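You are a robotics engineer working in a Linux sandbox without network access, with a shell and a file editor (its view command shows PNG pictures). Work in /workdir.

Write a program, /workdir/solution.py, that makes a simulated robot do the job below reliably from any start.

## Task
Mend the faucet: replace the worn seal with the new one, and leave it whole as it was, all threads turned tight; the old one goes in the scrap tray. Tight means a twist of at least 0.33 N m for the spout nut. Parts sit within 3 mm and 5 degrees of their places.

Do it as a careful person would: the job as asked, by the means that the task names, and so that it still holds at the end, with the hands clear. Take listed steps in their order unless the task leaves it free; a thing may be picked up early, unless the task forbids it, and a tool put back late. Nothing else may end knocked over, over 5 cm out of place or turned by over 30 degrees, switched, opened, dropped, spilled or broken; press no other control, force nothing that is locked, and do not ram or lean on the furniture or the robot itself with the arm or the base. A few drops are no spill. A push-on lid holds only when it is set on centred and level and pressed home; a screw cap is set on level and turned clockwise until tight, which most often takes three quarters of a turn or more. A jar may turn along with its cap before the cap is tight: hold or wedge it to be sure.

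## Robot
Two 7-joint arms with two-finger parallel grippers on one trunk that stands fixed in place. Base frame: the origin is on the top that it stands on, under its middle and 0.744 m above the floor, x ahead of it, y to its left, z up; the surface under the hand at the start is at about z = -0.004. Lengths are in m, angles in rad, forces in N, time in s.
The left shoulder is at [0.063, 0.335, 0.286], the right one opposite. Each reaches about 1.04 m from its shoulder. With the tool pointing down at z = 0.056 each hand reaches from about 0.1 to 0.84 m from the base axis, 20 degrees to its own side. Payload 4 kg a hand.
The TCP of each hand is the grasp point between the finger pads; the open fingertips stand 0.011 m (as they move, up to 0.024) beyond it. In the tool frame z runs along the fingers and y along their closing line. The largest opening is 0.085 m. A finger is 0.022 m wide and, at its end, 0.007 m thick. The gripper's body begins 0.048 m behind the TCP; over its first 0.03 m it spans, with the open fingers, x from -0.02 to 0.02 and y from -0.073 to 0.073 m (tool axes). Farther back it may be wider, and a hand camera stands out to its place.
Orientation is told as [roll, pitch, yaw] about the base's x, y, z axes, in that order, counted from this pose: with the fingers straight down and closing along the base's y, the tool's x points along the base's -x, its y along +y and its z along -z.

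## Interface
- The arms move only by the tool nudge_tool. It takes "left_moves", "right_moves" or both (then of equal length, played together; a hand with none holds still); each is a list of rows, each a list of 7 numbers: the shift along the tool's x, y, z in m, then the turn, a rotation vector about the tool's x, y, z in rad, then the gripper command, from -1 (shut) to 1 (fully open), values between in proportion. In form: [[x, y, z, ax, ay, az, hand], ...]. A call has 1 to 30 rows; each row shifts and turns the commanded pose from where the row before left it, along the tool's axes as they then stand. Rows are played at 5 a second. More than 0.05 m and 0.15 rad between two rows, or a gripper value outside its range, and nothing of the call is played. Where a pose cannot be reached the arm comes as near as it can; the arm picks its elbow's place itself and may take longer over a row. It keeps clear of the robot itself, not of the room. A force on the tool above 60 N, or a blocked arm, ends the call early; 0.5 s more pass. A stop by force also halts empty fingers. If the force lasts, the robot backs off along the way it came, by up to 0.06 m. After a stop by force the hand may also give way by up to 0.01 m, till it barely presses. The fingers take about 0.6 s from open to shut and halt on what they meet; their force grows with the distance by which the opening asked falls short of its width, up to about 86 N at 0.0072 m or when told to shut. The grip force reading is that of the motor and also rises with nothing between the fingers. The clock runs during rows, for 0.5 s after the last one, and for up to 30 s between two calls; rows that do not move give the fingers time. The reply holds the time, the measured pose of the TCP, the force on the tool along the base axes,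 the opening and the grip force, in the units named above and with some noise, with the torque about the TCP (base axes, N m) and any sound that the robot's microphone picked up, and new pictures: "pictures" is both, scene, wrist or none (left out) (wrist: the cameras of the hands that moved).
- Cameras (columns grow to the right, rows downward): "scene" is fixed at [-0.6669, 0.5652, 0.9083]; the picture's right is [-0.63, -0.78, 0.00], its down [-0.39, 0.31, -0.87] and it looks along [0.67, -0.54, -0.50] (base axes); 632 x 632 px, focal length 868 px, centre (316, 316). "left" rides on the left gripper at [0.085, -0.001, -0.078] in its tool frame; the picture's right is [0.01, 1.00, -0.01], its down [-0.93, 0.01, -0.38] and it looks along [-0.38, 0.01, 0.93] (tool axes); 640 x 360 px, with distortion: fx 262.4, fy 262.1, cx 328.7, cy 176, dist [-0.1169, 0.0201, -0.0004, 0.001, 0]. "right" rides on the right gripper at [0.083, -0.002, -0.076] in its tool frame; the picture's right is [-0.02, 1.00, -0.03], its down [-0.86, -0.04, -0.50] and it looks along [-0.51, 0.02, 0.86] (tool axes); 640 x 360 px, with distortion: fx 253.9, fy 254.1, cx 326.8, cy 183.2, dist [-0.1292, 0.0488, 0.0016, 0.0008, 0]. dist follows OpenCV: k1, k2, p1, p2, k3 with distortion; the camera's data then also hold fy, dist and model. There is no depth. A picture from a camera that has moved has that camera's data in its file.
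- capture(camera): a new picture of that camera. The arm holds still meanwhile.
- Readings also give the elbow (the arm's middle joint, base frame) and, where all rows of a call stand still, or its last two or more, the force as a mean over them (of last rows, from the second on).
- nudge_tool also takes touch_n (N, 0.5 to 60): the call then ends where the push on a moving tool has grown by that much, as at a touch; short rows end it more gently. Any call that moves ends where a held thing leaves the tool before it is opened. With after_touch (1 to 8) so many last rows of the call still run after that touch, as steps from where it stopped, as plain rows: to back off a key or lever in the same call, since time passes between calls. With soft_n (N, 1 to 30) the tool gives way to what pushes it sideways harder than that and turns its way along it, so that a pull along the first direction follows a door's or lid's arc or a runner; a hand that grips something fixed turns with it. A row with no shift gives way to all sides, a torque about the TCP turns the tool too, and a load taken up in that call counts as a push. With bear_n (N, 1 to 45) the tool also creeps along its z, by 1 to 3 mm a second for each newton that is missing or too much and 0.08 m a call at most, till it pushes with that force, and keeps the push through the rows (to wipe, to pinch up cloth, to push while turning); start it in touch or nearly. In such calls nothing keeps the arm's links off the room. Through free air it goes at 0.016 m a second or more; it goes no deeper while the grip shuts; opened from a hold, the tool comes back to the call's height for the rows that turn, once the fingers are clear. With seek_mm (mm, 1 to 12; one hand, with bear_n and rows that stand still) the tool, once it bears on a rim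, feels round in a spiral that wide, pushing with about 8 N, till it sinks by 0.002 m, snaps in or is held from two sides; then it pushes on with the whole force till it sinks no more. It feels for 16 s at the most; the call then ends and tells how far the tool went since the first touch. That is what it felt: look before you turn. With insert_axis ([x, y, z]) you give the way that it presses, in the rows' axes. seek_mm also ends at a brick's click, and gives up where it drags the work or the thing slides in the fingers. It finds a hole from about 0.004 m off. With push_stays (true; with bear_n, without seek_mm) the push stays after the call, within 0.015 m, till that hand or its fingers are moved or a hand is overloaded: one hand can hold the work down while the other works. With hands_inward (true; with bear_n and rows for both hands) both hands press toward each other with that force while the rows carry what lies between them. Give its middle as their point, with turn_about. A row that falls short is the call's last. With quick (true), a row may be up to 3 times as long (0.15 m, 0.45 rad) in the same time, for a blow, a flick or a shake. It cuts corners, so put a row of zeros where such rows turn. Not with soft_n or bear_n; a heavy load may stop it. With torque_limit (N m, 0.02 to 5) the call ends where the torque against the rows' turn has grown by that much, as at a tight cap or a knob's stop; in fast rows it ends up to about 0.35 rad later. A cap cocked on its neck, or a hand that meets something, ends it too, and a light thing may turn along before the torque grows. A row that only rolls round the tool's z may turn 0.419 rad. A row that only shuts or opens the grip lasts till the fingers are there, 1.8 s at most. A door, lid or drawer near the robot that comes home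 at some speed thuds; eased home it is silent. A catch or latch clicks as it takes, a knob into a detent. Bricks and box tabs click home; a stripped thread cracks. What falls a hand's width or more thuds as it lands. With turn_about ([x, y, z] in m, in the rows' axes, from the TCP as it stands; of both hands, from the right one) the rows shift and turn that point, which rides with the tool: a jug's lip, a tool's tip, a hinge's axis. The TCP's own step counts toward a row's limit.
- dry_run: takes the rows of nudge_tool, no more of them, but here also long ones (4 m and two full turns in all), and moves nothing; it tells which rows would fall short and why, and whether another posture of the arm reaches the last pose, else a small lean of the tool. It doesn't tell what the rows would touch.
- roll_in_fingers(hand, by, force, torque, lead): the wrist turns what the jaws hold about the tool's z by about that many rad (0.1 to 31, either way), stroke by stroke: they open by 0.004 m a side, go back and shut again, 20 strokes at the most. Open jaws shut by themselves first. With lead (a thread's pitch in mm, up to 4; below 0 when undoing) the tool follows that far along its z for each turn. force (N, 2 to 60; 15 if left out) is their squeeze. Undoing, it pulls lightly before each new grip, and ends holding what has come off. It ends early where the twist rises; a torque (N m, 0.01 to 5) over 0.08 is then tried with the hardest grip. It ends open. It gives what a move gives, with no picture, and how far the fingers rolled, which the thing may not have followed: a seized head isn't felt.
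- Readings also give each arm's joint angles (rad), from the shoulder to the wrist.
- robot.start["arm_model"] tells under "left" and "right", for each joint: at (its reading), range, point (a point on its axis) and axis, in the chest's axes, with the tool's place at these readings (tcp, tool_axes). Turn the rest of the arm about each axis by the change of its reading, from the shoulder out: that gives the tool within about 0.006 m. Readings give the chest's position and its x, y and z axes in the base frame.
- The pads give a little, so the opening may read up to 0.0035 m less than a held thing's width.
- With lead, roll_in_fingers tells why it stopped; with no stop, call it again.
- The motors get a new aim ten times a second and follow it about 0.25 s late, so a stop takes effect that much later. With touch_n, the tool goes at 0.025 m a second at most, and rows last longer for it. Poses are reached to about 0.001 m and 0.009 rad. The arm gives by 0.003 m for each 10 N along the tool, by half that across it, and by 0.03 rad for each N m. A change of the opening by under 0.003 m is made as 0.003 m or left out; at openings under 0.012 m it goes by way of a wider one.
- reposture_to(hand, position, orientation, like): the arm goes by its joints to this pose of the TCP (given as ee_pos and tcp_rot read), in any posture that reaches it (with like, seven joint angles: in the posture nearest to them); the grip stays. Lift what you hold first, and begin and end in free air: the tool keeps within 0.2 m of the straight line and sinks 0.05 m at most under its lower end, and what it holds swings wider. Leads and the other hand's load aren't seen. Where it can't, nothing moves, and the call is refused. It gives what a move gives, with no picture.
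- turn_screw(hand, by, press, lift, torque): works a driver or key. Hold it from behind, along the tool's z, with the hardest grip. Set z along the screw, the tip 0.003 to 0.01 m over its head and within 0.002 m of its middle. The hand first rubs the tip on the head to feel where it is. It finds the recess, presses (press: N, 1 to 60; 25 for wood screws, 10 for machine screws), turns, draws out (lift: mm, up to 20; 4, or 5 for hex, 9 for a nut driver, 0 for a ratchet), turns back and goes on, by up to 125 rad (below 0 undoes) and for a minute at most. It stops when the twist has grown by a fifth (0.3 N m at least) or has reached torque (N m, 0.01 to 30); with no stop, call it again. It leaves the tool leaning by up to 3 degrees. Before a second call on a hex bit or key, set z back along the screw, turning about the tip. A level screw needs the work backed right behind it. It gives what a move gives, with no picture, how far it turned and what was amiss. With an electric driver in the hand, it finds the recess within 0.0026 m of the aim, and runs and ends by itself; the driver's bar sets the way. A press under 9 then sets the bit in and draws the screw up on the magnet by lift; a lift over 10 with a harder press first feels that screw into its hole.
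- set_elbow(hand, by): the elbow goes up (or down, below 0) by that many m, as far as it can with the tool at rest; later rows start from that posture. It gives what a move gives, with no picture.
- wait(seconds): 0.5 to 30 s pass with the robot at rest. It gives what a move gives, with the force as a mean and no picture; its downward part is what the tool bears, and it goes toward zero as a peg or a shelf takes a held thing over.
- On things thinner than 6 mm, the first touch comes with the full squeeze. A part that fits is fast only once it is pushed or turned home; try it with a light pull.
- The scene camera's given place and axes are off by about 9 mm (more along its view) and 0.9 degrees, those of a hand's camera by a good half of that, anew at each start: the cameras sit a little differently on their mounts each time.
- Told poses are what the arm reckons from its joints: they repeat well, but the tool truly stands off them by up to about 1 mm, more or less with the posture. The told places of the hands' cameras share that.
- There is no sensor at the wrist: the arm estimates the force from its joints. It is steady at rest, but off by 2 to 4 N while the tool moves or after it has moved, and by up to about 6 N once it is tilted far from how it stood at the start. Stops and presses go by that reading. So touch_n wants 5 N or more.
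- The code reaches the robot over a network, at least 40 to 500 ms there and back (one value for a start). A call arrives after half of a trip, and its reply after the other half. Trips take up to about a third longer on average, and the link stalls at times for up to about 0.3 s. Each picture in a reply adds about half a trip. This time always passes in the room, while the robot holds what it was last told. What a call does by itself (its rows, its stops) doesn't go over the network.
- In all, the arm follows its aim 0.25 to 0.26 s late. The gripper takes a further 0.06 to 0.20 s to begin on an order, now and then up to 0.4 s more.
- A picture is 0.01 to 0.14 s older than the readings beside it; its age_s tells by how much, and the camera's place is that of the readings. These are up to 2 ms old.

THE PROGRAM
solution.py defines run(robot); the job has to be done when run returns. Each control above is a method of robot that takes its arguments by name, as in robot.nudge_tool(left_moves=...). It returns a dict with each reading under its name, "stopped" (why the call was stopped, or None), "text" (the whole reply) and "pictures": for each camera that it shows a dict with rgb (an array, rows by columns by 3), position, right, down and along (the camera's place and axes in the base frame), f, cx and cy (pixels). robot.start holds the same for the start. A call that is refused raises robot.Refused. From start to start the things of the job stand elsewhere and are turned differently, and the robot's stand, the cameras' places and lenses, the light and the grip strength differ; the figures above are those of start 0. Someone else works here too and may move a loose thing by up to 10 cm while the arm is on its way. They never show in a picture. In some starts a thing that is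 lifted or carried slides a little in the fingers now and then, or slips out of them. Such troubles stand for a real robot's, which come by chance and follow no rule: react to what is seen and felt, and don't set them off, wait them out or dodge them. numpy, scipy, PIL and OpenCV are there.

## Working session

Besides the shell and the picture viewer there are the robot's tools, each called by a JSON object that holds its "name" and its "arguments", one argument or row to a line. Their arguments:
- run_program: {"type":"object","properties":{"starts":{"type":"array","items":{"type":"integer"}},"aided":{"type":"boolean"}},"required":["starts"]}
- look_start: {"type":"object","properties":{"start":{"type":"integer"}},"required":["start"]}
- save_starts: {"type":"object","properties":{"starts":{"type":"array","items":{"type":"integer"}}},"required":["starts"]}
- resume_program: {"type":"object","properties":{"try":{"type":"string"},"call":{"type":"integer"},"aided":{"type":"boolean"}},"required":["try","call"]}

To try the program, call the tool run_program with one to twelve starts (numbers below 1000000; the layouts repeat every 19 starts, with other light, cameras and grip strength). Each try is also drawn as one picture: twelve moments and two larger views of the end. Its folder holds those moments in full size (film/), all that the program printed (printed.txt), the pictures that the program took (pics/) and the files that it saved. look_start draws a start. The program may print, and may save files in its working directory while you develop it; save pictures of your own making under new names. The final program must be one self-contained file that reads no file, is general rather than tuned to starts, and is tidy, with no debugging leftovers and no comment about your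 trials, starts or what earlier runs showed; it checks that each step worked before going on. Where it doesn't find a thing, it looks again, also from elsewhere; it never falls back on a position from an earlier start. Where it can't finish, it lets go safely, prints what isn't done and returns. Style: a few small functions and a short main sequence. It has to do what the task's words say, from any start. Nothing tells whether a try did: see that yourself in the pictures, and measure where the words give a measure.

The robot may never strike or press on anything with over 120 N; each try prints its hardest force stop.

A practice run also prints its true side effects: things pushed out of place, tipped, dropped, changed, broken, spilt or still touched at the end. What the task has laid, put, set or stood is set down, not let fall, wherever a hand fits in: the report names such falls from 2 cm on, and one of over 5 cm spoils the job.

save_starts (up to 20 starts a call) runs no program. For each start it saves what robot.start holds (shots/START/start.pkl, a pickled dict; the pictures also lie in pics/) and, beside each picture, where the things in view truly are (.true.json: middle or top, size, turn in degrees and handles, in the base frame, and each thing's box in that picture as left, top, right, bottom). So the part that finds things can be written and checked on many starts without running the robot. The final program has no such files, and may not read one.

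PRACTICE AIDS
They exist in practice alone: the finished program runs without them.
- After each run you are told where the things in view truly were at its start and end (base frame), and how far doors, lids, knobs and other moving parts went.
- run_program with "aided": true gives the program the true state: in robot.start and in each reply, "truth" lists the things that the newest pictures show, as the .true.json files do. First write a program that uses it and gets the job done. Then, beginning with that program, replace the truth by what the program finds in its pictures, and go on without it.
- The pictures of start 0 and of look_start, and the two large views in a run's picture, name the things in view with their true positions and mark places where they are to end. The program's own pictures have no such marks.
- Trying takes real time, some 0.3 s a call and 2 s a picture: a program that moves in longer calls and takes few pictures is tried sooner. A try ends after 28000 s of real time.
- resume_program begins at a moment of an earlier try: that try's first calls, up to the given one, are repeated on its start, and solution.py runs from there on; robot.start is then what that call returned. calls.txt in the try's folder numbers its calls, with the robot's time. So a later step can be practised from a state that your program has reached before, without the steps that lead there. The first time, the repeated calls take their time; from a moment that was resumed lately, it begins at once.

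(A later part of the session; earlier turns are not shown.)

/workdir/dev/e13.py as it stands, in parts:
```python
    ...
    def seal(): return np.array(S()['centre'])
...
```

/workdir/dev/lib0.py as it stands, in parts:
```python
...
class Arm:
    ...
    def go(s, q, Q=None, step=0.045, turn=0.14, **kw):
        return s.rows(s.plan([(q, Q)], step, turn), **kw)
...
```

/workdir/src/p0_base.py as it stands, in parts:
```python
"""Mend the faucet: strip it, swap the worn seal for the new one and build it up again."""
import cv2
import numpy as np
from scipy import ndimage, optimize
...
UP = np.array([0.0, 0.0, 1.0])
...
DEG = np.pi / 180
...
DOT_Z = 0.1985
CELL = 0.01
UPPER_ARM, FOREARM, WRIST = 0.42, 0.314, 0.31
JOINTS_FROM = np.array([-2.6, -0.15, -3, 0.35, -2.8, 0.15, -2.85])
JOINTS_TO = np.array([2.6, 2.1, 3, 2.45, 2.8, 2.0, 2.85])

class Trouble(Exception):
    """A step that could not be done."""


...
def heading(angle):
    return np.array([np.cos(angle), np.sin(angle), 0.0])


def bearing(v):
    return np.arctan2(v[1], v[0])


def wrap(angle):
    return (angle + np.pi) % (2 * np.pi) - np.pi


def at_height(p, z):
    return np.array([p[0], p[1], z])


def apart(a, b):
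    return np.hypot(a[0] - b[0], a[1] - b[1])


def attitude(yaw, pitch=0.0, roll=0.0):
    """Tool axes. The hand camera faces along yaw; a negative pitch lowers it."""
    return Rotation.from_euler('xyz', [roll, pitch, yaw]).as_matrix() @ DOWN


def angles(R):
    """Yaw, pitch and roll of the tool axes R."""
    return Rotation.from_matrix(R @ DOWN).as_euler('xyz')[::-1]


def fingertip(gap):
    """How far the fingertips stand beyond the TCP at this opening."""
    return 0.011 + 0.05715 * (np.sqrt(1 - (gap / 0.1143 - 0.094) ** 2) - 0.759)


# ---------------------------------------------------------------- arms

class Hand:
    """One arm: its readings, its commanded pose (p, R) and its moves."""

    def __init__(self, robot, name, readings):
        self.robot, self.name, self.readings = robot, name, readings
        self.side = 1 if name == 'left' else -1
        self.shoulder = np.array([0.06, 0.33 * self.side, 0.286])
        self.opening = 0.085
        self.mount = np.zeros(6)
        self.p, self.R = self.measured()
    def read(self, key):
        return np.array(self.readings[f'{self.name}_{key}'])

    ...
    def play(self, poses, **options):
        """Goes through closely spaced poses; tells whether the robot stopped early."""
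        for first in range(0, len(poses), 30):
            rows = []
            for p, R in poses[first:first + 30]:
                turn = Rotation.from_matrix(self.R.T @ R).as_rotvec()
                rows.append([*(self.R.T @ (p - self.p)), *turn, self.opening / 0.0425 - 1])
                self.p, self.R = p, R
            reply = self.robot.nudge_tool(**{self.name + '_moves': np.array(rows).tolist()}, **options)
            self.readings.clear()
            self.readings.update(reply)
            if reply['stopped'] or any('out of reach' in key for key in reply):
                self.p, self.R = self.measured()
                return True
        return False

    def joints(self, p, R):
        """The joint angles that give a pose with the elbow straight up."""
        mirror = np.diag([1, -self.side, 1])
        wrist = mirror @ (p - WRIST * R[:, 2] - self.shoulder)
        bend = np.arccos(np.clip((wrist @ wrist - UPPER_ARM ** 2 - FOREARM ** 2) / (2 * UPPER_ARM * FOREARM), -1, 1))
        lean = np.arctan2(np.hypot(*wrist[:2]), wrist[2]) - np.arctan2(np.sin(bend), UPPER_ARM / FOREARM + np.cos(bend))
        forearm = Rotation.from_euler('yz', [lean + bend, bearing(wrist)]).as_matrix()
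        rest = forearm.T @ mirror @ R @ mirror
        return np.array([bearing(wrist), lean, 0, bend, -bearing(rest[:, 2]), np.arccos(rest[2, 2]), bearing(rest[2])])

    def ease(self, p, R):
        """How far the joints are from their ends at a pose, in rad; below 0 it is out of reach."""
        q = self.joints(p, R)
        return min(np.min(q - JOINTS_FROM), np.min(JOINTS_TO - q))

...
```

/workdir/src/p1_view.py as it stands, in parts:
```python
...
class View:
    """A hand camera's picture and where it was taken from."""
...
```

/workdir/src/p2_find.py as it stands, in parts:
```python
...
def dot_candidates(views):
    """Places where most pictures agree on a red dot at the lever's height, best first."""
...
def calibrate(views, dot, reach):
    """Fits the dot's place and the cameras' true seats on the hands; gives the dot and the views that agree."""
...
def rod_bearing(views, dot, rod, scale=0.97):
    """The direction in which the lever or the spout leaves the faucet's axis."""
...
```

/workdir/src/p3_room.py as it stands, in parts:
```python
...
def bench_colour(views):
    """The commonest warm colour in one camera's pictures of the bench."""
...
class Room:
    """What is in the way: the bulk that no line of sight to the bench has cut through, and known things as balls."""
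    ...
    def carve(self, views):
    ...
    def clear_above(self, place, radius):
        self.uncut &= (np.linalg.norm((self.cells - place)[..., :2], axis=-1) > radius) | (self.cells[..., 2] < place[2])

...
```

```bash
cd /workdir && cat src/p2_find.py src/p3_room.py && cat dev/ds.py dev/s1.py
```

```text
def disc(outer, inner=-1.0):
    """A round or ring-shaped mask, radii in cells."""
    ticks = np.arange(-int(outer), int(outer) + 1)
    radius = np.hypot(ticks, ticks[:, None])
    return ((radius <= outer) & (radius > inner)).astype(np.uint8)


def blur(image, cells):
    return cv2.GaussianBlur(image, (0, 0), cells)


def peak(score):
    return np.unravel_index(np.nanargmax(score), score.shape)


# ---------------------------------------------------------------- finding the faucet

def dot_likeness(view, grid, step):
    """How much each point of a level grid looks like the lever's red dot on its grey hub."""
    red, blue = np.moveaxis(np.nan_to_num(tint(view.sample(grid))), -1, 0)
    coloured = blur(np.maximum(red, np.abs(blue) - 0.1), 0.0015 / step)
    return blur(red, 0.0015 / step) - cv2.dilate(coloured, disc(0.009 / step, 0.007 / step))


def dot_candidates(views):
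    """Places where most pictures agree on a red dot at the lever's height, best first."""
    grid = level_grid(at_height(BENCH, 0.192), 0.5, 0.0015)
    votes = sum(blur(cv2.dilate(dot_likeness(v, grid, 0.0015).clip(0.1, 0.4) - 0.1, disc(10)), 5) for v in views)
    for _ in range(3):
        place = grid[peak(votes)]
        yield place, votes.max()
        votes[np.linalg.norm(grid - place, axis=-1) < 0.05] = 0


def dot_pixel(view, near, reach):
    """The pixel of the red dot within reach of a point, or None."""
    grid = level_grid(near, reach + 0.01, 0.0005)
    likeness = dot_likeness(view, grid, 0.0005) * (np.linalg.norm(grid - near, axis=-1) < reach)
    if likeness.max() < 0.15:
        return None
    centre = grid[peak(likeness)]
    for _ in range(2):
        patch = level_grid(centre, 0.007, 0.00025)
        rgb = view.sample(patch)
        red = rgb[..., 0] - rgb[..., 1]
        red -= np.median(red[disc(28, 23) > 0])
        weight = (red / np.median(red[disc(28, 8) < disc(28)]) - 0.2).clip(0, 0.6) * disc(28)
        if not weight.sum() > 0:
            return None
        centre = np.tensordot(weight, patch) / weight.sum()
    return view.project(centre)


def calibrate(views, dot, reach):
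    """Fits the dot's place and the cameras' true seats on the hands; gives the dot and the views that agree."""
    seen = [(view, pixel) for view in views if (pixel := dot_pixel(view, dot, reach)) is not None]
    hands = list(dict.fromkeys(view.hand for view in views))

    def misses(x):
        for hand, mount in zip(hands, x[3:].reshape(-1, 6)):
            hand.mount = mount * ([0.004] * 3 + [0.007] * 3)
        return [(view.project(dot + 0.02 * x[:3]) - pixel) / 0.5 for view, pixel in seen]

    fit = optimize.least_squares(lambda x: np.concatenate([np.arcsinh(np.ravel(misses(x)) / 2) * 2, x]), np.zeros(3 + 6 * len(hands)))
    calibrate.m = misses(fit.x)
    return dot + 0.02 * fit.x[:3], [view for (view, _), miss in zip(seen, misses(fit.x)) if np.linalg.norm(miss) < 5]


def rod_likeness(view, roots, ends, radius):
    """How clearly the picture shows both sides of each of some straight rods."""
    line = roots[:, None] + (ends - roots)[:, None] * np.linspace(0, 1, 24)[:, None]
    across = np.cross((ends - roots)[:, None], line - view.camera()[0])
    across /= np.linalg.norm(across, axis=-1, keepdims=True)
    sides = []
    for side in across, -across:
        step = view.sample(line + (radius + 0.001) * side) - view.sample(line + (radius - 0.001) * side)
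        sides.append(np.linalg.norm(step.reshape(len(line), 3, 8, 3).mean(2), axis=-1))
    return np.nan_to_num((sides[0] * sides[1]) ** 0.25).mean(1)


def rod_bearing(views, dot, rod, scale=0.97):
    """The direction in which the lever or the spout leaves the faucet's axis."""
    (near, low), (far, high), radius = rod
    bearings = np.arange(0, 360, 0.25) * DEG
    out = np.array([heading(b) for b in bearings])
    roots, ends = (dot + scale * (r * out + (z - DOT_Z) * UP) for r, z in ((near, low), (far, high)))
    score = ndimage.gaussian_filter1d(sum(rod_likeness(v, roots, ends, scale * radius) for v in views), 4, mode='wrap')
    rod_bearing.score = score
    return bearings[score.argmax()]


# ---------------------------------------------------------------- free space

def bench_colour(views):
    """The commonest warm colour in one camera's pictures of the bench."""
    rgb = np.concatenate([v.sample(level_grid(0.7 * BENCH, 0.3, 0.006), blur(v.rgb, 1.5)).reshape(-1, 3) for v in views])
    rgb = rgb[np.isfinite(rgb[:, 0])]
    tints = tint(rgb)
    counts, reds, blues = np.histogram2d(*tints[tints @ [1, -1] > 0.12].T, bins=120, range=[[-0.6, 0.6], [-0.9, 0.3]])
    i, j = peak(blur(counts, 2))
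    rgb = rgb[np.linalg.norm(tints - [reds[i], blues[j]], axis=1) < 0.06]
    return np.median(rgb / (rgb[:, 1:2] + 1), axis=0) * (np.median(rgb[:, 1]) + 1)


def bare_bench(view):
    """1 where the picture shows a wide, smooth stretch of the bench's colour."""
    smooth = blur(view.rgb, 1.2)
    light = np.log((smooth[..., 1] + 8) / (view.hand.bench[1] + 8))
    alike = (np.linalg.norm(tint(smooth) - tint(view.hand.bench), axis=-1) < 0.1) & (np.abs(light + 0.1) < 0.7)
    even = cv2.morphologyEx(light, cv2.MORPH_GRADIENT, disc(2)) < 0.2
    _, labels, stats, _ = cv2.connectedComponentsWithStats(cv2.erode((alike & even).astype(np.uint8), disc(1.5)))
    return ((labels > 0) & (stats[labels, cv2.CC_STAT_AREA] > 5000)).astype(np.float32)


class Room:
    """What is in the way: the bulk that no line of sight to the bench has cut through, and known things as balls."""

    def __init__(self):
        self.cells = np.stack(np.mgrid[-0.3:1.0:CELL, -0.9:0.9:CELL, 0:0.305:CELL], -1).astype(np.float32)
        self.uncut = np.ones(self.cells.shape[:3], bool)
        self.balls = {}
        self.space = None

    def carve(self, views):
        for view in views:
            cells = self.cells.reshape(len(self.cells), -1, 3)
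            self.uncut &= ~(view.sample(cells, bare_bench(view)) > 0.9).reshape(self.uncut.shape)
        bulk = self.uncut.copy()
        for level in range(1, bulk.shape[2]):
            below = bulk[..., level - 1]
            bulk[..., level] &= below if level % 2 else ndimage.binary_dilation(below)
        self.bulk = bulk
        self.space = (ndimage.distance_transform_edt(~bulk) - ndimage.distance_transform_edt(bulk)) * CELL

    def clear_above(self, place, radius):
        self.uncut &= (np.linalg.norm((self.cells - place)[..., :2], axis=-1) > radius) | (self.cells[..., 2] < place[2])

    def gaps(self, balls, ignoring=()):
        """How much room there is round each of some balls (x, y, z, radius)."""
        room = ndimage.map_coordinates(self.space, ((balls[:, :3] - self.cells[0, 0, 0]) / CELL).T, order=1, mode='nearest')
        over = balls[:, 2] - self.cells[0, 0, -1, 2]
        room = np.where(over > 0, np.hypot(room.clip(0), over), room)
        for name, others in self.balls.items():
            if name not in ignoring:
                room = np.minimum(room, (cdist(balls[:, :3], others[:, :3]) - others[:, 3]).min(1))
        return room - balls[:, 3]
import pickle, glob, types, sys, re
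import numpy as np
np.set_printoptions(precision=3, suppress=True, linewidth=200)
for f in sorted(glob.glob('/workdir/src/p*.py')): exec(compile(open(f).read(), f, 'exec'))
def fake(name, pose=None, q=None):
    rd = {name + '_ee_pos': [0.3, 0, 0.4], name + '_tcp_rot': [0, 0, 0], name + '_joint angles': [0] * 7, name + '_finger_gap': 0.085}
    return Hand(None, name, rd)
def load(f):
    raw = pickle.load(open(f, 'rb'))
    H = {n: fake(n) for n in ('left', 'right')}
    V = []; T = {}
    for r in raw:
        h = H[r['hand']]
        h.readings[h.name + '_ee_pos'] = r['pose'][0]; h.readings[h.name + '_tcp_rot'] = angles(r['pose'][1])[::-1]
        h.readings[h.name + '_finger_gap'] = r.get('gap', 0.085)
        v = View(h, r['pic']); v.tag = r['tag']; v.raw = r; v.pose = r['pose']; v.truth = {t['name']: t for t in r['truth'] or []}
        V.append(v)
        for t in r['truth'] or []: T.setdefault(t['name'] + ('' if 'centre' in t else ' top'), t)
    return V, T, H
def surveys():
    for f in sorted(glob.glob('/workdir/runs/01[56]*/views.pkl')):
        n = int(re.search(r'start(\d+)', f).group(1))
        if n != 72: yield (n, *load(f))
def mont(ims, nc, out):
    ims = [np.nan_to_num(i).clip(0, 255).astype(np.uint8) for i in ims]
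    ims = [np.dstack([i] * 3) if i.ndim == 2 else i for i in ims]
    while len(ims) % nc: ims.append(ims[0] * 0)
    cv2.imwrite(out, np.vstack([np.hstack(ims[i:i + nc]) for i in range(0, len(ims), nc)])[..., ::-1])
def label(im, s):
    im = np.ascontiguousarray(np.nan_to_num(im).clip(0, 255).astype(np.uint8)); cv2.putText(im, str(s), (2, 11), 0, 0.4, (255, 255, 0)); return im
def facts(T):
    c = np.array(T['worn seal']['centre']); z0 = T['leaflet']['foot_top_z'][0]
    s = (T['faucet lever']['foot_top_z'][1] - z0) / 0.216
    return at_height(c, z0 + 0.2015 * s), z0, s


import pickle, time
def run(robot):
    rd = dict(robot.start)
    T = {t['name']: t for t in robot.start['truth']}
    hands = [Hand(robot, n, rd) for n in ('left', 'right')]
    log = []
    def pic(h, tag):
        r = robot.capture(camera=h.name)
        log.append(dict(tag=tag, hand=h.name, pic=r['pictures'][h.name], pose=h.measured(), q=h.read('joint angles'), truth=r.get('truth')))
    for h in hands:
        log.append(dict(tag='start', hand=h.name, pic=robot.start['pictures'][h.name], pose=h.measured(), q=h.read('joint angles'), truth=robot.start['truth']))
    out = open('log.txt', 'w')
    def go(h, p, R):
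        way = h.route((h.p, h.R), (np.array(p), R))
        bad = h.play(way + way[-1:])
        print(h.name, rd['t'], np.round(p, 2), 'ease %.2f' % min(h.ease(*q) for q in way), bad, np.round((h.measured()[0] - p) * 1e3, 1), np.round(h.read('joint angles'), 2), file=out)
        if bad: print('short', h.name, np.round(p, 2), rd['stopped'])
    dome = np.array(T['trim dome']['centre']); dot = dome + UP * 0.037
    sig = np.radians(T['spout']['yaw'])
    hands.sort(key=lambda h: abs(wrap(bearing(h.shoulder - dot) - sig)))
    for h in hands:
        go(h, [0.36, 0.48 * h.side, 0.45], attitude(-h.side * 90 * DEG, 10 * DEG)); pic(h, 'survey')
    for h in hands:
        for x, y, z in (0.55, 0.22, 0.42), (0.24, 0.12, 0.45):
            go(h, [x, y * h.side, z], attitude(-h.side * 90 * DEG)); pic(h, 'survey')
        if h is hands[0]: go(h, [0.36, 0.48 * h.side, 0.45], attitude(-h.side * 90 * DEG, 10 * DEG))
    h = hands[1]
    opts = [(0, (0.05, -0.07, 0.09)), (25, (0, 0.05, 0.14)), (-25, (0.03, 0, 0.1)), (0, (0.03, 0.08, 0.08)), (25, (0, 0, 0.09)), (0, (0.01, 0, 0.06))]
    for k, rel in enumerate(np.linspace(50, 310, 6)):
        for pitch, d in opts[k:] + opts[:k]:
            R = attitude(bearing(dot - h.shoulder) - h.side * rel * DEG, pitch * DEG)
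            if h.ease(dot - R @ d, R) > 0.05:
                if k == 0: go(h, at_height(dot - R @ d, 0.33), R)
                go(h, dot - R @ d, R); pic(h, 'calib'); break
    pickle.dump(log, open('views.pkl', 'wb'))
```

```bash
cd /workdir && cat dev/lib0.py
```

```text
import numpy as np, cv2, pickle, time
from scipy.spatial.transform import Rotation as Rot
np.set_printoptions(precision=4, suppress=True, linewidth=200)
R0 = np.diag([-1., 1., -1.])
UP = np.array([0, 0, 1.])
def rz(a): return Rot.from_rotvec([0, 0, a]).as_matrix()
def ry(a): return Rot.from_rotvec([0, a, 0]).as_matrix()
def rx(a): return Rot.from_rotvec([a, 0, 0]).as_matrix()
def down(yaw, pitch=0.): return rz(yaw) @ ry(pitch) @ R0
rad = np.radians
def f1(v, k=1, n=1): return '[' + ' '.join(f'{x*k:.{n}f}' for x in v) + ']'

class Arm:
    def __init__(s, robot, name, shared):
        s.robot, s.name, s.sh = robot, name, shared
        shared.setdefault('r', robot.start)
        ff = robot.start[name+'_finger_force']
        s.grip = 1.0 if s.gap > 0.083 else (-1.0 if ff > 70 else (s.gap - (0.003 if ff > 10 else 0))/0.0425-1)
        s.sync()
    def sync(s): s.cp, s.cR = s.p, s.R
    @property
    def r(s): return s.sh['r']
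    @property
    def p(s): return np.array(s.r[s.name + '_ee_pos'])
    @property
    def R(s): return Rot.from_euler('xyz', s.r[s.name + '_tcp_rot']).as_matrix() @ R0
    @property
    def gap(s): return s.r[s.name + '_finger_gap']
    @property
    def q(s): return np.array(s.r[s.name + '_joint angles'])
    @property
    def F(s): return np.array(s.r[s.name + '_force'])
    def show(s, tag='', q=False):
        r = s.r; n = s.name
        ex = {k: v for k, v in r.items() if not k.startswith(('left_', 'right_', 'chest', 'stopped', 'left joints', 'right joints')) and k not in ('t', 'text', 'pictures', 'truth', 'arm_model')}
        print(f"[{tag}] t={r['t']} {n[0]} p={f1(s.p,1e3)} e={f1(s.p-s.cp,1e3)} er={f1(Rot.from_matrix(s.R@s.cR.T).as_rotvec(),1e3,0)} F={f1(s.F)} T={f1(r[n+'_ft_torque'],1,2)} gap={s.gap*1e3:.1f} ff={r[n+'_finger_force']:.0f}", f1(s.q,1,2) if q else '', (r['stopped'] or '')[:70], ex or '')
    def rows(s, rows, **kw):
        for i in range(0, len(rows), 30):
            s.sh['r'] = s.robot.nudge_tool(**{s.name + '_moves': [list(map(float, x)) for x in rows[i:i + 30]]}, **kw)
            for x in rows[i:i + 30]:
                s.cp = s.cp + s.cR @ np.array(x[:3]); s.cR = s.cR @ Rot.from_rotvec(x[3:6]).as_matrix()
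            if s.r['stopped']: s.sync(); break
        return s.r
    def plan(s, way, step=0.045, turn=0.14):
        p, R = s.cp, s.cR
        rows = []
        for q, Q in way:
            Q = R if Q is None else Q
            q = np.array(q, float)
            w = Rot.from_matrix(R.T @ Q).as_rotvec()
            n = max(1, int(np.ceil(max(np.linalg.norm(q - p) / step, np.linalg.norm(w) / turn))))
            d = (q - p) / n
            for i in range(n):
                rows.append([*(R.T @ d), *(w / n), s.grip])
                R = R @ Rot.from_rotvec(w / n).as_matrix()
            p = q
        return rows
    def go(s, q, Q=None, step=0.045, turn=0.14, **kw):
        return s.rows(s.plan([(q, Q)], step, turn), **kw)
    def path(s, way, step=0.045, turn=0.14, **kw):
        return s.rows(s.plan(way, step, turn), **kw)
    def spin(s, a, dz=0, per=0.4, **kw):
        n = int(np.ceil(abs(a) / per))
        return s.rows([[0, 0, dz / n, 0, 0, a / n, s.grip]] * n, **kw)
    def jaws(s, gap, n=1):
        s.grip = float(np.clip(gap / 0.0425 - 1, -1, 1))
        return s.rows([[0] * 6 + [s.grip]] * n)
    def call(s, f, **kw):
        s.sh['r'] = getattr(s.robot, f)(**kw)
        return s.r
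    def repost(s, p, R, like=None):
        kw = {} if like is None else dict(like=[float(x) for x in like])
        s.call('reposture_to', hand=s.name, position=[float(x) for x in p], orientation=[float(x) for x in Rot.from_matrix(R @ R0).as_euler('xyz')], **kw)
        s.cp, s.cR = np.array(p, float), R
    def pic(s, tag=None, cam=None):
        r = s.robot.capture(camera=cam or s.name)
        pic = r['pictures'][cam or s.name]
        if tag:
            pickle.dump(dict(pic=pic, p=s.p, R=s.R, truth=r.get('truth'), gap=s.gap), open(f'{tag}.pkl', 'wb'))
        return pic
def truth(r): return {t['name']: t for t in (r.get('truth') or [])}
def tip(gap):
    s = -0.094 + gap / 2 / 0.05715
    return 0.011 + 0.05715 * (np.sqrt(1 - s * s) - 0.759)
def tr(A, *names):
    for t in (A.r.get('truth') or []):
        if t['name'] in names:
            print('    ', t['name'], t.get('centre'), 'yaw', t.get('yaw'), 'tilt', t.get('tilt'), t.get('foot_top_z'))
def mount(A):
    pic = A.pic()
    return A.R.T @ (pic['position'] - A.p), A.R.T @ pic['along']
def put(L, xy, h, Q, gap):
    L.path([([*L.p[:2], 0.26], None), ([*xy, 0.26], Q), ([*xy, h + 0.008], Q)])
    L.go([*xy, h - 0.006], Q, step=0.002, touch_n=6); L.show('touch')
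    L.jaws(gap)
    L.go([*xy, 0.12], Q)
```

View /workdir/start0/pics/000_scene.png

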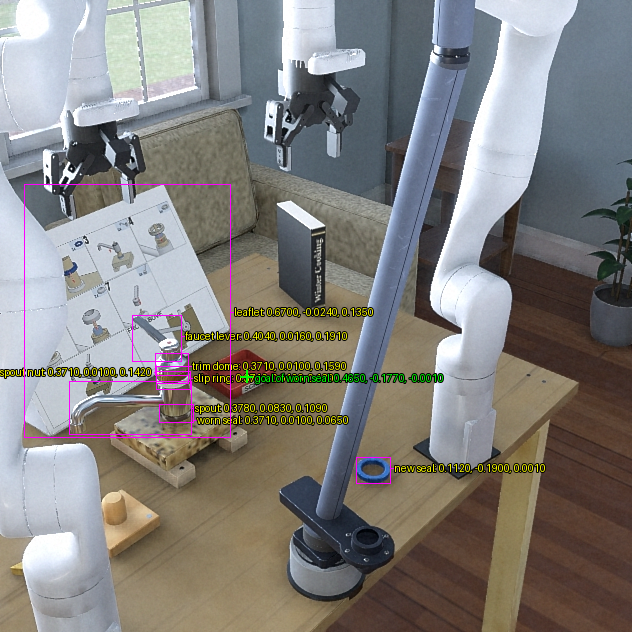

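```bash
cd /workdir && ls runs v && cat dev/e9.py dev/e13.py | head -220
```

```text
runs:
002_start0
003_start0
004_start0
005_start0
006_start0
007_start0
008_start0
009_start0
010_start0
011_start0
012_start0
013_start0
015_start1
015_start10
015_start4
015_start7
016_start57
016_start59
016_start60
016_start62
016_start63
016_start65
016_start66
016_start68
016_start69
016_start71
016_start72
016_start73
017_start0
018_start0
019_start0
020_start0
021_start0
022_start0
023_start0

v:
a.png
b.png
c.png
m_left_0.png
m_left_12.png
m_right_0.png
m_right_12.png
m_scene_0.png
m_scene_12.png
m_scene_18.png
m_scene_6.png
def run(robot):
    sh = {}
    L, Rr = Arm(robot, 'left', sh), Arm(robot, 'right', sh)
    c = np.array([0.3706, 0.010, 0]); z0 = -0.0043
    L.jaws(0.04); tr(L, 'spout')
    L.go(L.cp + UP * 0.14)
    # touch height of the tilted hand
    R = down(rad(170), rad(-38))
    Rr.jaws(0.056)
    Rr.path([([0.2, -0.25, 0.2], R), ([0.2, -0.25, 0.025], R)]); Rr.go([0.2, -0.25, 0.0], step=0.002, touch_n=6); Rr.show('tilt touch')
    Rr.go([0.25, -0.45, 0.3])
    Q = down(rad(10))
    def pick(xy, h, w, sq, Q=Q):
        L.jaws(w + 0.015)
        L.path([([*xy, 0.26], Q), ([*xy, h + 0.01], Q)]); L.go([*xy, h], step=0.005)
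        L.jaws(w - sq); L.show('picked')
    pick([0.29, -0.13], z0 + 0.0215, 0.053, 0.003)
    L.path([([*L.cp[:2], 0.24], None), (c + UP * 0.24, Q), (c + UP * 0.18, Q)])
    L.go(c + UP * 0.142, step=0.004, touch_n=7); L.show('ring on'); tr(L, 'slip ring', 'spout')
    L.jaws(0.065); L.go(c + UP * 0.26)
    pick([0.2, -0.061], z0 + 0.023, 0.049, 0.005)
    L.path([([*L.cp[:2], 0.24], None), (c + UP * 0.24, down(rad(120))), (c + UP * 0.18, down(rad(240)))])
    L.go(c + UP * 0.16, step=0.003, touch_n=7); L.show('nut on', 1); tr(L, 'spout nut')
    L.cp[:2] = c[:2]; L.cp[:2] = L.p[:2]
    L.go(L.cp - UP * 0.002)
    for k in range(12):
        L.spin(rad(240), 0.001, torque_limit=0.3); L.show('turned'); tr(L, 'spout nut')
        if L.r['stopped']: break
        L.jaws(0.058); L.spin(-rad(240)); L.show('back'); L.jaws(0.044)
    tr(L, 'spout', 'slip ring', 'new seal'); print(L.r['stopped'])
    for k in range(8):
        L.spin(0.03); L.show('tight'); tr(L, 'spout nut')
    tr(L, 'spout', 'slip ring', 'new seal')
def run(robot):
    sh = {}
    L, Rr = Arm(robot, 'left', sh), Arm(robot, 'right', sh)
    Rr.grip = 0.0515 / 0.0425 - 1
    c = np.array([0.3705, 0.0098, 0]); s = c + [0, 0, 0.065]
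    def offs(y, deep):
        R = down(rad(y), rad(-41))
        return R, - UP * deep - rz(rad(y)) @ [0.002, 0, 0] - R @ [0.011, 0, 0.0205]
    def S(): return truth(Rr.r)['new seal']
    def seal(): return np.array(S()['centre'])
    def free(q, step=0.04):
        Rr.go(q, R, step=step); Rr.cp = Rr.cp + 0.5 * (Rr.p - Rr.cp)
    def st(tag): print(tag, f1(seal() - Rr.p + off, 1e3, 0), 't%d' % S()['tilt'], 'ff%.1f' % Rr.r['right_finger_force'], 'Fz%.0f' % Rr.F[2], end=' | ')
    def gap(g, via):
        for _ in range(4):
            Rr.jaws(via); Rr.jaws(g / 1e3)
            if abs(Rr.gap * 1e3 - g) < 0.4 or g < 49: break
    R, off = offs(95, 0.0045)
    free(s + off + UP * 0.1); Rr.go(s + off, step=0.006)
    y = 80
    for g2, g in ((50.5, 50.5), (50.5, 50.5), (50.5, 50.5), (47, 49.6), (47, 49.6), (47, 49.6), (51.2, 51.2), (51.2, 51.2), (51.2, 51.2), (42, 48.5), (49.6, 50.5), (49.6, 50.5)):
        y += 10 if y < 125 else -47
        R, off = offs(y, 0.007); p = s + off
        Rr.jaws(0.066)
        if seal()[2] > 0.07: print('stuck', S()); return
        free(p + UP * 0.01); free(p + UP * 0.004); Rr.go(p)
        gap(g2, 0.058); print('yaw', (S()['yaw'] - y) % 30, 'cmd', g2, 'g%.1f' % (Rr.gap * 1e3), end=' ')
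        Rr.go(Rr.cp + UP * 0.05, step=0.007); st('mid')
        Rr.go(Rr.cp + UP * 0.05, step=0.007); st('up')
        if seal()[2] > 0.14:
            gap(g, 0.044); free(p + UP * 0.095); print('g%.1f' % (Rr.gap * 1e3), end=' ')
            Rr.go(Rr.cp - UP * 0.045, step=0.004); st('mid')
            Rr.go(Rr.cp - UP * 0.05, step=0.007); st('down')
        print()
```

```bash
cd /workdir && mkdir -p old && cp -r src old/src_ctx2 && python3 - <<'EOF'
s = open('src/p0_base.py').read()
head = s[:s.index('# ---------------------------------------------------------------- arms')]
head = head.replace('''import cv2
''', '''from collections import namedtuple

import cv2
''')
head = head.replace('''UPPER_ARM, FOREARM''', '''HIGH = 0.37
OVER_STEM = 0.2
LEAD = 0.0015 / (2 * np.pi)
YAWS = np.arange(0, 360, 10) * DEG
UPPER_ARM, FOREARM''')
head = head.replace('''

class Trouble''', '''HAND_BALLS = np.array([[0, 0.055, -0.05, 0.022], [0, -0.055, -0.05, 0.022], [0, 0.035, -0.08, 0.035], [0, -0.035, -0.08, 0.035],
                       [0, 0.045, -0.01, 0.015], [0, -0.045, -0.01, 0.015], [-0.04, 0, -0.08, 0.025], [0.08, 0, -0.085, 0.03],
                       *([0, 0, -z, 0.05] for z in (0.14, 0.2, 0.26, 0.31))])

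# seat: height of the part's underside on the faucet; hold: the middle of that underside in the tool's axes;
# pitch: the hand's pitch with the part level; lean: how the part tips when it lies on the bench.
Part = namedtuple('Part', 'name seat height width squeeze hold pitch lean', defaults=(0.0, 0.0))
LEVER = Part('faucet lever', 0.175, 0.0235, 0.0317, 0.008, (0, 0, 0.0265), lean=27 * DEG)
DOME = Part('trim dome', 0.154, 0.018, 0.0495, 0.009, (0, 0, 0.023))
NUT = Part('spout nut', 0.139, 0.014, 0.048, 0.0045, (0, 0, 0.0247))
RING = Part('slip ring', 0.13, 0.009, 0.0524, 0.004, (0, 0, 0.0225))
SPOUT = Part('spout', 0.074, 0.056, 0.019, 0.019, (0.068, 0, 0.051))
WORN_SEAL = Part('worn seal', 0.064, 0.01, 0.054, 0.01, (0.0098, 0, 0.0222), -39 * DEG)
NEW_SEAL = WORN_SEAL._replace(name='new seal')
HANDLE = (0.028, 0.2), (0.078, 0.2125), 0.007
TUBE = (0.045, 0.109), (0.12, 0.14), 0.0092


class Trouble''', 1)
open('src/p0_base.py', 'w').write(head.rstrip() + '\n')
EOF
git mv 2>/dev/null; mv src/p3_room.py src/p4_room.py; mv src/p2_find.py src/p3_find.py; mv src/p1_view.py src/p2_view.py
cat > src/p1_hand.py <<'EOF'


# ---------------------------------------------------------------- arms

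class Hand:
    """One arm: its readings, its commanded pose (p, R) and its moves."""

    def __init__(self, robot, name, readings):
        self.robot, self.name, self.readings = robot, name, readings
        self.side = 1 if name == 'left' else -1
        self.shoulder = np.array([0.06, 0.33 * self.side, 0.286])
        self.aside = np.array([0.36, 0.48 * self.side, 0.45]), attitude(-self.side * 90 * DEG, 10 * DEG)
        self.opening = 0.085
        self.mount = np.zeros(6)
        self.p, self.R = self.measured()

    def read(self, key):
        return np.array(self.readings[f'{self.name}_{key}'])

    def measured(self):
        return self.read('ee_pos'), attitude(*self.read('tcp_rot')[::-1])

    def note(self, reply):
        self.readings.clear()
        self.readings.update(reply)

    def look(self):
        return View(self, self.robot.capture(camera=self.name)['pictures'][self.name])

    def joints(self, p, R):
        """The joint angles that give a pose with the elbow straight up."""
        mirror = np.diag([1, -self.side, 1])
        wrist = mirror @ (p - WRIST * R[:, 2] - self.shoulder)
        bend = np.arccos(np.clip((wrist @ wrist - UPPER_ARM ** 2 - FOREARM ** 2) / (2 * UPPER_ARM * FOREARM), -1, 1))
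        lean = np.arctan2(np.hypot(*wrist[:2]), wrist[2]) - np.arctan2(np.sin(bend), UPPER_ARM / FOREARM + np.cos(bend))
        forearm = Rotation.from_euler('yz', [lean + bend, bearing(wrist)]).as_matrix()
        rest = forearm.T @ mirror @ R @ mirror
        return np.array([bearing(wrist), lean, 0, bend, -bearing(rest[:, 2]), np.arccos(rest[2, 2]), bearing(rest[2])])

    def ease(self, p, R):
        """How far the joints are from their ends at a pose, in rad; below 0 it is out of reach."""
        q = self.joints(p, R)
        return min(np.min(q - JOINTS_FROM), np.min(JOINTS_TO - q))

    def route(self, p, R, height):
        """Poses up to a height, round the arm's base and down to a pose; the hand winds the way that its last joint can go."""
        def coordinates(p, R):
            wrist = p - WRIST * R[:, 2] - self.shoulder
            return np.array([np.hypot(*wrist[:2]), bearing(wrist), p[2], *angles(R)])

        def pose(u):
            R = attitude(*u[3:])
            ceiling = self.shoulder[2] + np.sqrt(max(0.715 ** 2 - u[0] ** 2, 0)) + WRIST * R[2, 2]
            return at_height(self.shoulder + u[0] * heading(u[1]) + WRIST * R[:, 2], min(u[2], max(ceiling, p[2]))), R

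        a, b = coordinates(self.p, self.R), coordinates(p, R)
        b[3] = a[3] + wrap(b[3] - a[3])
        twists = np.unwrap([self.read('joint angles')[6]] + [self.joints(*pose(u))[6] for u in np.linspace(a, b, 9)])
        b[3] += self.side * (twists[-1] - wrap(twists[-1]))
        corners = [a, *(np.array([u[0], u[1], max(u[2], height), u[3], 0, 0]) for u in (a, b) if height), b]
        poses = []
        for a, b in zip(corners, corners[1:]):
            length = 8 * np.linalg.norm(np.diff([pose(u)[0] for u in np.linspace(a, b, 9)], axis=0), axis=1).max()
            count = 1 + int(max(length / 0.04, np.abs(b[3:] - a[3:]).sum() / 0.145))
            poses += [pose(u) for u in np.linspace(a, b, count + 1)[1:]] + [pose(b)]
        return poses

    def straight(self, p, step):
        count = 1 + int(np.linalg.norm(p - self.p) / step)
        return [(q, self.R) for q in np.linspace(self.p, p, count + 1)[1:]]

    def play(self, poses, **options):
        """Goes through closely spaced poses; tells whether the robot stopped early."""
        for first in range(0, len(poses), 30):
            rows = []
            for p, R in poses[first:first + 30]:
                turn = Rotation.from_matrix(self.R.T @ R).as_rotvec()
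                rows.append([*(self.R.T @ (p - self.p)), *turn, self.opening / 0.0425 - 1])
                self.p, self.R = p, R
            self.note(self.robot.nudge_tool(**{self.name + '_moves': np.array(rows).tolist()}, **options))
            if self.readings['stopped'] or any('out of reach' in key for key in self.readings):
                self.p, self.R = self.measured()
                return True
        return False

    def fly(self, poses, **options):
        """A move through free air, after which the measured pose corrects the commanded one."""
        if self.play(poses, **options):
            raise Trouble(f'the {self.name} hand was stopped ({self.readings["stopped"] or "out of reach"})')
        self.p = (self.p + self.measured()[0]) / 2

    def travel(self, p, R, height=HIGH):
        self.fly(self.route(p, R, height))

    def line(self, p, step=0.015, **options):
        self.fly(self.straight(p, step), **options)

    def sink(self, z, force=7, step=0.003):
        """Goes down towards a height; tells whether the push grew by that force on the way."""
        return self.play(self.straight(at_height(self.p, z), step), touch_n=force)

    def twist(self, angle, lead=0.0, step=0.4, **options):
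        """Turns clockwise about the fingers, following a thread; tells whether the robot stopped early."""
        turns = np.linspace(0, angle, 2 + int(abs(angle) / step))[1:]
        return self.play([(self.p - lead * a * UP, self.R @ Rotation.from_rotvec(a * UP).as_matrix()) for a in turns], **options)

    def jaws(self, opening):
        self.opening = float(np.clip(opening, 0, 0.085))
        self.play([(self.p, self.R)])
        return self.read('finger_gap')

    def unwind(self):
        """Takes the arm aside by its joints, into the posture that all routes start from."""
        p, R = self.aside
        self.note(self.robot.reposture_to(hand=self.name, position=p.tolist(), orientation=angles(R)[::-1].tolist(), like=self.joints(p, R).tolist()))
        self.p, self.R = self.measured()
EOF
cat > src/p6_job.py <<'EOF'


# ---------------------------------------------------------------- getting to know the site

class Site:
    """What is known of the bench and the faucet, and which hand does what."""

    def __init__(self, robot):
        readings = dict(robot.start)
        self.hand, self.helper = self.hands = [Hand(robot, name, readings) for name in ('right', 'left')]
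        self.views = [View(hand, robot.start['pictures'][hand.name]) for hand in self.hands]
        self.room = Room()
        self.places = {}
        self.yaws = {}
        self.foot = self.scale = None

    def on_axis(self, height):
        return self.foot + self.scale * height * UP

    def roomiest(self, hand, poses, ignoring=()):
        """The pose that keeps farthest from things and from the joints' ends."""
        def margin(pose):
            balls = np.column_stack([pose[0] + HAND_BALLS[:, :3] @ pose[1].T, HAND_BALLS[:, 3]])
            ease = min(hand.ease(*pose), hand.ease(pose[0] + 0.14 * UP, pose[1]))
            return min(self.room.gaps(balls, ignoring).min(), 0.15 * ease if ease > 0 else ease - 1) + 0.005 * ease

        Site.margin = max(map(margin, poses))
        return max(poses, key=margin)

    def free_spot(self, radius):
        """A bare place on the bench, near the faucet, with room for the hand over it."""
        spots = self.room.cells[..., 0, :].reshape(-1, 3)
        gaps = [self.room.gaps(np.column_stack([spots + z * UP, np.full(len(spots), r)]))
                for z, r in ((0, radius), (0.07, 0.07), (0.13, 0.1), (0.25, 0.06))]
        reach = 0.15 - np.abs(np.linalg.norm((spots - self.hand.shoulder)[:, :2], axis=1) - 0.44)
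        score = np.min([*gaps, reach], axis=0).clip(max=0.035) - 0.04 * np.linalg.norm(spots - self.foot, axis=1)
        return at_height(spots[score.argmax()], self.foot[2])


def grasp(part, underside, yaw, lean=0.0):
    """The hand's pose when it holds a part there."""
    R = attitude(yaw, part.pitch + lean)
    return underside - R @ part.hold, R


def survey(site):
    """Pictures of the bench from both hands."""
    for hand in site.hands:
        hand.jaws(0.02)
        hand.unwind()
        site.views.append(hand.look())
    for hand in site.hands:
        for x, y, z in (0.55, 0.22, 0.42), (0.24, 0.12, 0.45):
            hand.travel(np.array([x, y * hand.side, z]), attitude(-hand.side * 90 * DEG), None)
            site.views.append(hand.look())
        hand.travel(*hand.aside, None)
        hand.bench = bench_colour([view for view in site.views if view.hand is hand])


def circle(hand, dot):
    """Close pictures of the faucet's top from all round."""
    stances = [(0, (0.05, -0.07, 0.09)), (25, (0, 0.05, 0.14)), (-25, (0.03, 0, 0.1)), (0, (0.03, 0.08, 0.08)), (25, (0, 0, 0.09)), (0, (0.01, 0, 0.06))]
    views = []
    for k, turn in enumerate(np.linspace(-130, 130, 6) * DEG):
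        for pitch, offset in stances[k:] + stances[:k]:
            R = attitude(bearing(hand.shoulder - dot) - hand.side * turn, pitch * DEG)
            if hand.ease(dot - R @ offset, R) > 0.05:
                hand.travel(dot - R @ offset, R, None if views else HIGH)
                views.append(hand.look())
                break
    return views


def find_faucet(site):
    """Finds the red dot on the faucet's axis and the ways that lever and spout point; the hand on the spout's side helps."""
    for dot, _ in dot_candidates(site.views):
        dot, _ = calibrate(site.views, dot, 0.03)
        spout = rod_bearing(site.views, dot, TUBE)
        site.hand.travel(*site.hand.aside)
        site.helper, site.hand = sorted(site.hands, key=lambda hand: abs(wrap(bearing(hand.shoulder - dot) - spout)))
        close = circle(site.hand, dot)
        site.views += close
        dot, agreeing = calibrate(site.views, dot, 0.02)
        if sum(view in agreeing for view in close) >= 4:
            site.yaws = {LEVER: rod_bearing(site.views, dot, HANDLE), SPOUT: rod_bearing(site.views, dot, TUBE)}
            return dot
    raise Trouble('the faucet was not found')


def map_bench(site, dot):
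    """Maps what stands on the bench and feels the bench's height, which tells the faucet's size."""
    hand, room = site.hand, site.room
    site.foot = at_height(dot, 0)
    room.balls['slab'] = np.array([[*(site.foot + 0.075 * heading(yaw)), 0.055] for yaw in YAWS])
    room.balls['column'] = np.array([[*(site.foot + z * UP), 0.035] for z in (0.08, 0.12, 0.16)])
    room.balls['arms'] = np.array([[*at_height(arm.shoulder, z), 0.07] for arm in site.hands for z in np.arange(0, 0.4, 0.05)])
    for part, out in (LEVER, 0.04), (SPOUT, 0), (SPOUT, 0.06), (SPOUT, 0.12):
        room.clear_above(site.foot + out * heading(site.yaws[part]) + 0.055 * UP, 0.075)
    room.carve(site.views)
    spot = site.free_spot(0.05)
    hand.travel(*site.roomiest(hand, [(spot + 0.055 * UP, attitude(yaw)) for yaw in YAWS]))
    touched = hand.sink(0, step=0.002)
    site.foot[2] = hand.p[2] - fingertip(hand.read('finger_gap'))
    site.scale = (dot[2] - site.foot[2]) / DOT_Z
    if not touched or abs(site.scale - 1) > 0.15:
        raise Trouble('the bench was not felt where it was seen')


# ---------------------------------------------------------------- handling parts

def straddle(site, hand, part, p, spare=0.02):
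    """Lowers the open fingers round a part."""
    hand.jaws(site.scale * part.width + spare)
    hand.line(p + 0.025 * UP)
    hand.line(p + 0.008 * UP, 0.005, touch_n=10)
    hand.sink(p[2], 10)


def grip(site, hand, part):
    """Closes on a part and checks that it is between the fingers."""
    width = site.scale * part.width
    gap = hand.jaws(width - part.squeeze)
    if hand.read('finger_force') < 1.5 or not part.pitch and abs(gap - width) > 0.004:
        raise Trouble(f'the {part.name} is not in the fingers')


def cradle(site, seal, detour):
    """Holds a seal so lightly that it stays round and slides on the column."""
    gap = 0.933 * site.scale * seal.width
    for _ in range(5):
        if abs(site.hand.jaws(gap) - gap) < 0.0005:
            return
        site.hand.jaws(gap + detour)
    site.hand.jaws(gap)


def let_go(site, hand, part, rise):
    hand.jaws(site.scale * part.width + 0.012)
    hand.line(hand.p + rise * UP)


def over_faucet(site, hand, part):
    """Brings the hand over the faucet's stem; gives its place when the part is on its seat."""
    if part not in site.yaws:
        poses = [grasp(part, site.on_axis(part.seat), yaw) for yaw in YAWS]
        site.yaws[part] = angles(site.roomiest(hand, poses, ('slab', 'column'))[1])[0]
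    hand.travel(*grasp(part, site.on_axis(OVER_STEM + 0.035), site.yaws[part]))
    return grasp(part, site.on_axis(part.seat), site.yaws[part])[0]


def lift_off(site, hand, part):
    """Draws a held part up over the stem."""
    top = grasp(part, site.on_axis(OVER_STEM), 0)[0][2]
    hand.line(hand.p + 0.024 * UP, 0.004)
    hand.line(at_height(hand.p, top + 0.005), 0.007)
    grip(site, hand, part)


def pull_off(site, hand, part):
    """Takes a pushed-on or loose part off the faucet."""
    straddle(site, hand, part, over_faucet(site, hand, part), 0.05 if part is SPOUT else 0.018)
    if part.pitch:
        cradle(site, part, 0.007)
    else:
        grip(site, hand, part)
    lift_off(site, hand, part)


def set_down(site, part, pose):
    """Lowers a held part until it touches, and lets go."""
    hand, (p, R) = site.hand, pose
    hand.travel(p + 0.035 * UP, R)
    hand.sink(p[2] - 0.004)
    let_go(site, hand, part, 0.06)


def lay_aside(site, part):
    spot = site.free_spot(0.09 if part.lean else 0.045) + np.sin(part.lean) * part.width / 2 * UP
    pose = site.roomiest(site.hand, [grasp(part, spot, yaw, part.lean) for yaw in YAWS])
    yaw = angles(pose[1])[0]
    set_down(site, part, pose)
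    site.hand.look()
    site.places[part] = spot, yaw
    site.room.balls[part] = np.array([[*(spot + out * heading(yaw)), 0.035] for out in ((0, 0.05) if part.lean else (0,))])


def pick_up(site, part):
    hand = site.hand
    hand.jaws(0.085)
    for _ in range(4):
        place, yaw = site.places[part]
        p, R = site.roomiest(hand, [grasp(part, place, yaw, part.lean) for yaw in ([yaw] if part.lean else YAWS)], [part])
        hand.travel(p + 0.06 * UP, R)
        site.places[part] = locate(site, part)
        if apart(site.places[part][0], place) < 0.008:
            break
    straddle(site, hand, part, p + site.places[part][0] - place)
    grip(site, hand, part)
    site.room.balls.pop(part, None)
    hand.line(hand.p + 0.04 * UP)


def lower_onto(site, hand, part, proud=0.0):
    """Lowers a held part down the faucet's axis until it rests that much over its seat; feels for the way where it catches."""
    p = over_faucet(site, hand, part)
    hand.line(p + (site.scale * (OVER_STEM - part.seat) + 0.01) * UP)
    hand.line(p + site.scale * (OVER_STEM - part.seat) * UP)
    hand.look()
    for _ in range(3):
        hand.sink(p[2] + proud - 0.004)
        if hand.p[2] < p[2] + proud + 0.004:
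            return p
        hand.play([(hand.p, hand.R)] * 3, bear_n=10, seek_mm=5)
        hand.p, hand.R = hand.measured()
    raise Trouble(f'the {part.name} does not go down')


def put_on(site, hand, part):
    lower_onto(site, hand, part)
    let_go(site, hand, part, 0.07)
    hand.look()


def press_on(site, part):
    hand = site.hand
    p = lower_onto(site, hand, part, 0.001)
    hand.sink(p[2] - 0.035, 46, 0.0015)
    let_go(site, hand, part, 0.06)
    hand.look()


# ---------------------------------------------------------------- the nut

def stroke_range(site):
    """The yaws between which the hand can turn the nut with its camera away from the spout."""
    ahead = bearing(site.foot - site.hand.shoulder)
    return ahead + 45 * DEG, ahead + 315 * DEG


def unscrew(site):
    hand = site.hand
    first, last = stroke_range(site)
    site.yaws[NUT] = first
    p = over_faucet(site, hand, NUT)
    straddle(site, hand, NUT, p, 0.012)
    for _ in range(20):
        grip(site, hand, NUT)
        hand.twist(first - last, LEAD)
        held = hand.p
        if held[2] - p[2] > 0.006:
            before = hand.measured()[0][2]
            hand.play(hand.straight(held + 0.005 * UP, 0.003))
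            if hand.measured()[0][2] - before > 0.003:
                return lift_off(site, hand, NUT)
            hand.play([(held, hand.R)])
        hand.jaws(site.scale * NUT.width + 0.011)
        hand.twist(last - first)
    raise Trouble('the spout nut does not come off')
EOF
```

```text
(no output)
```

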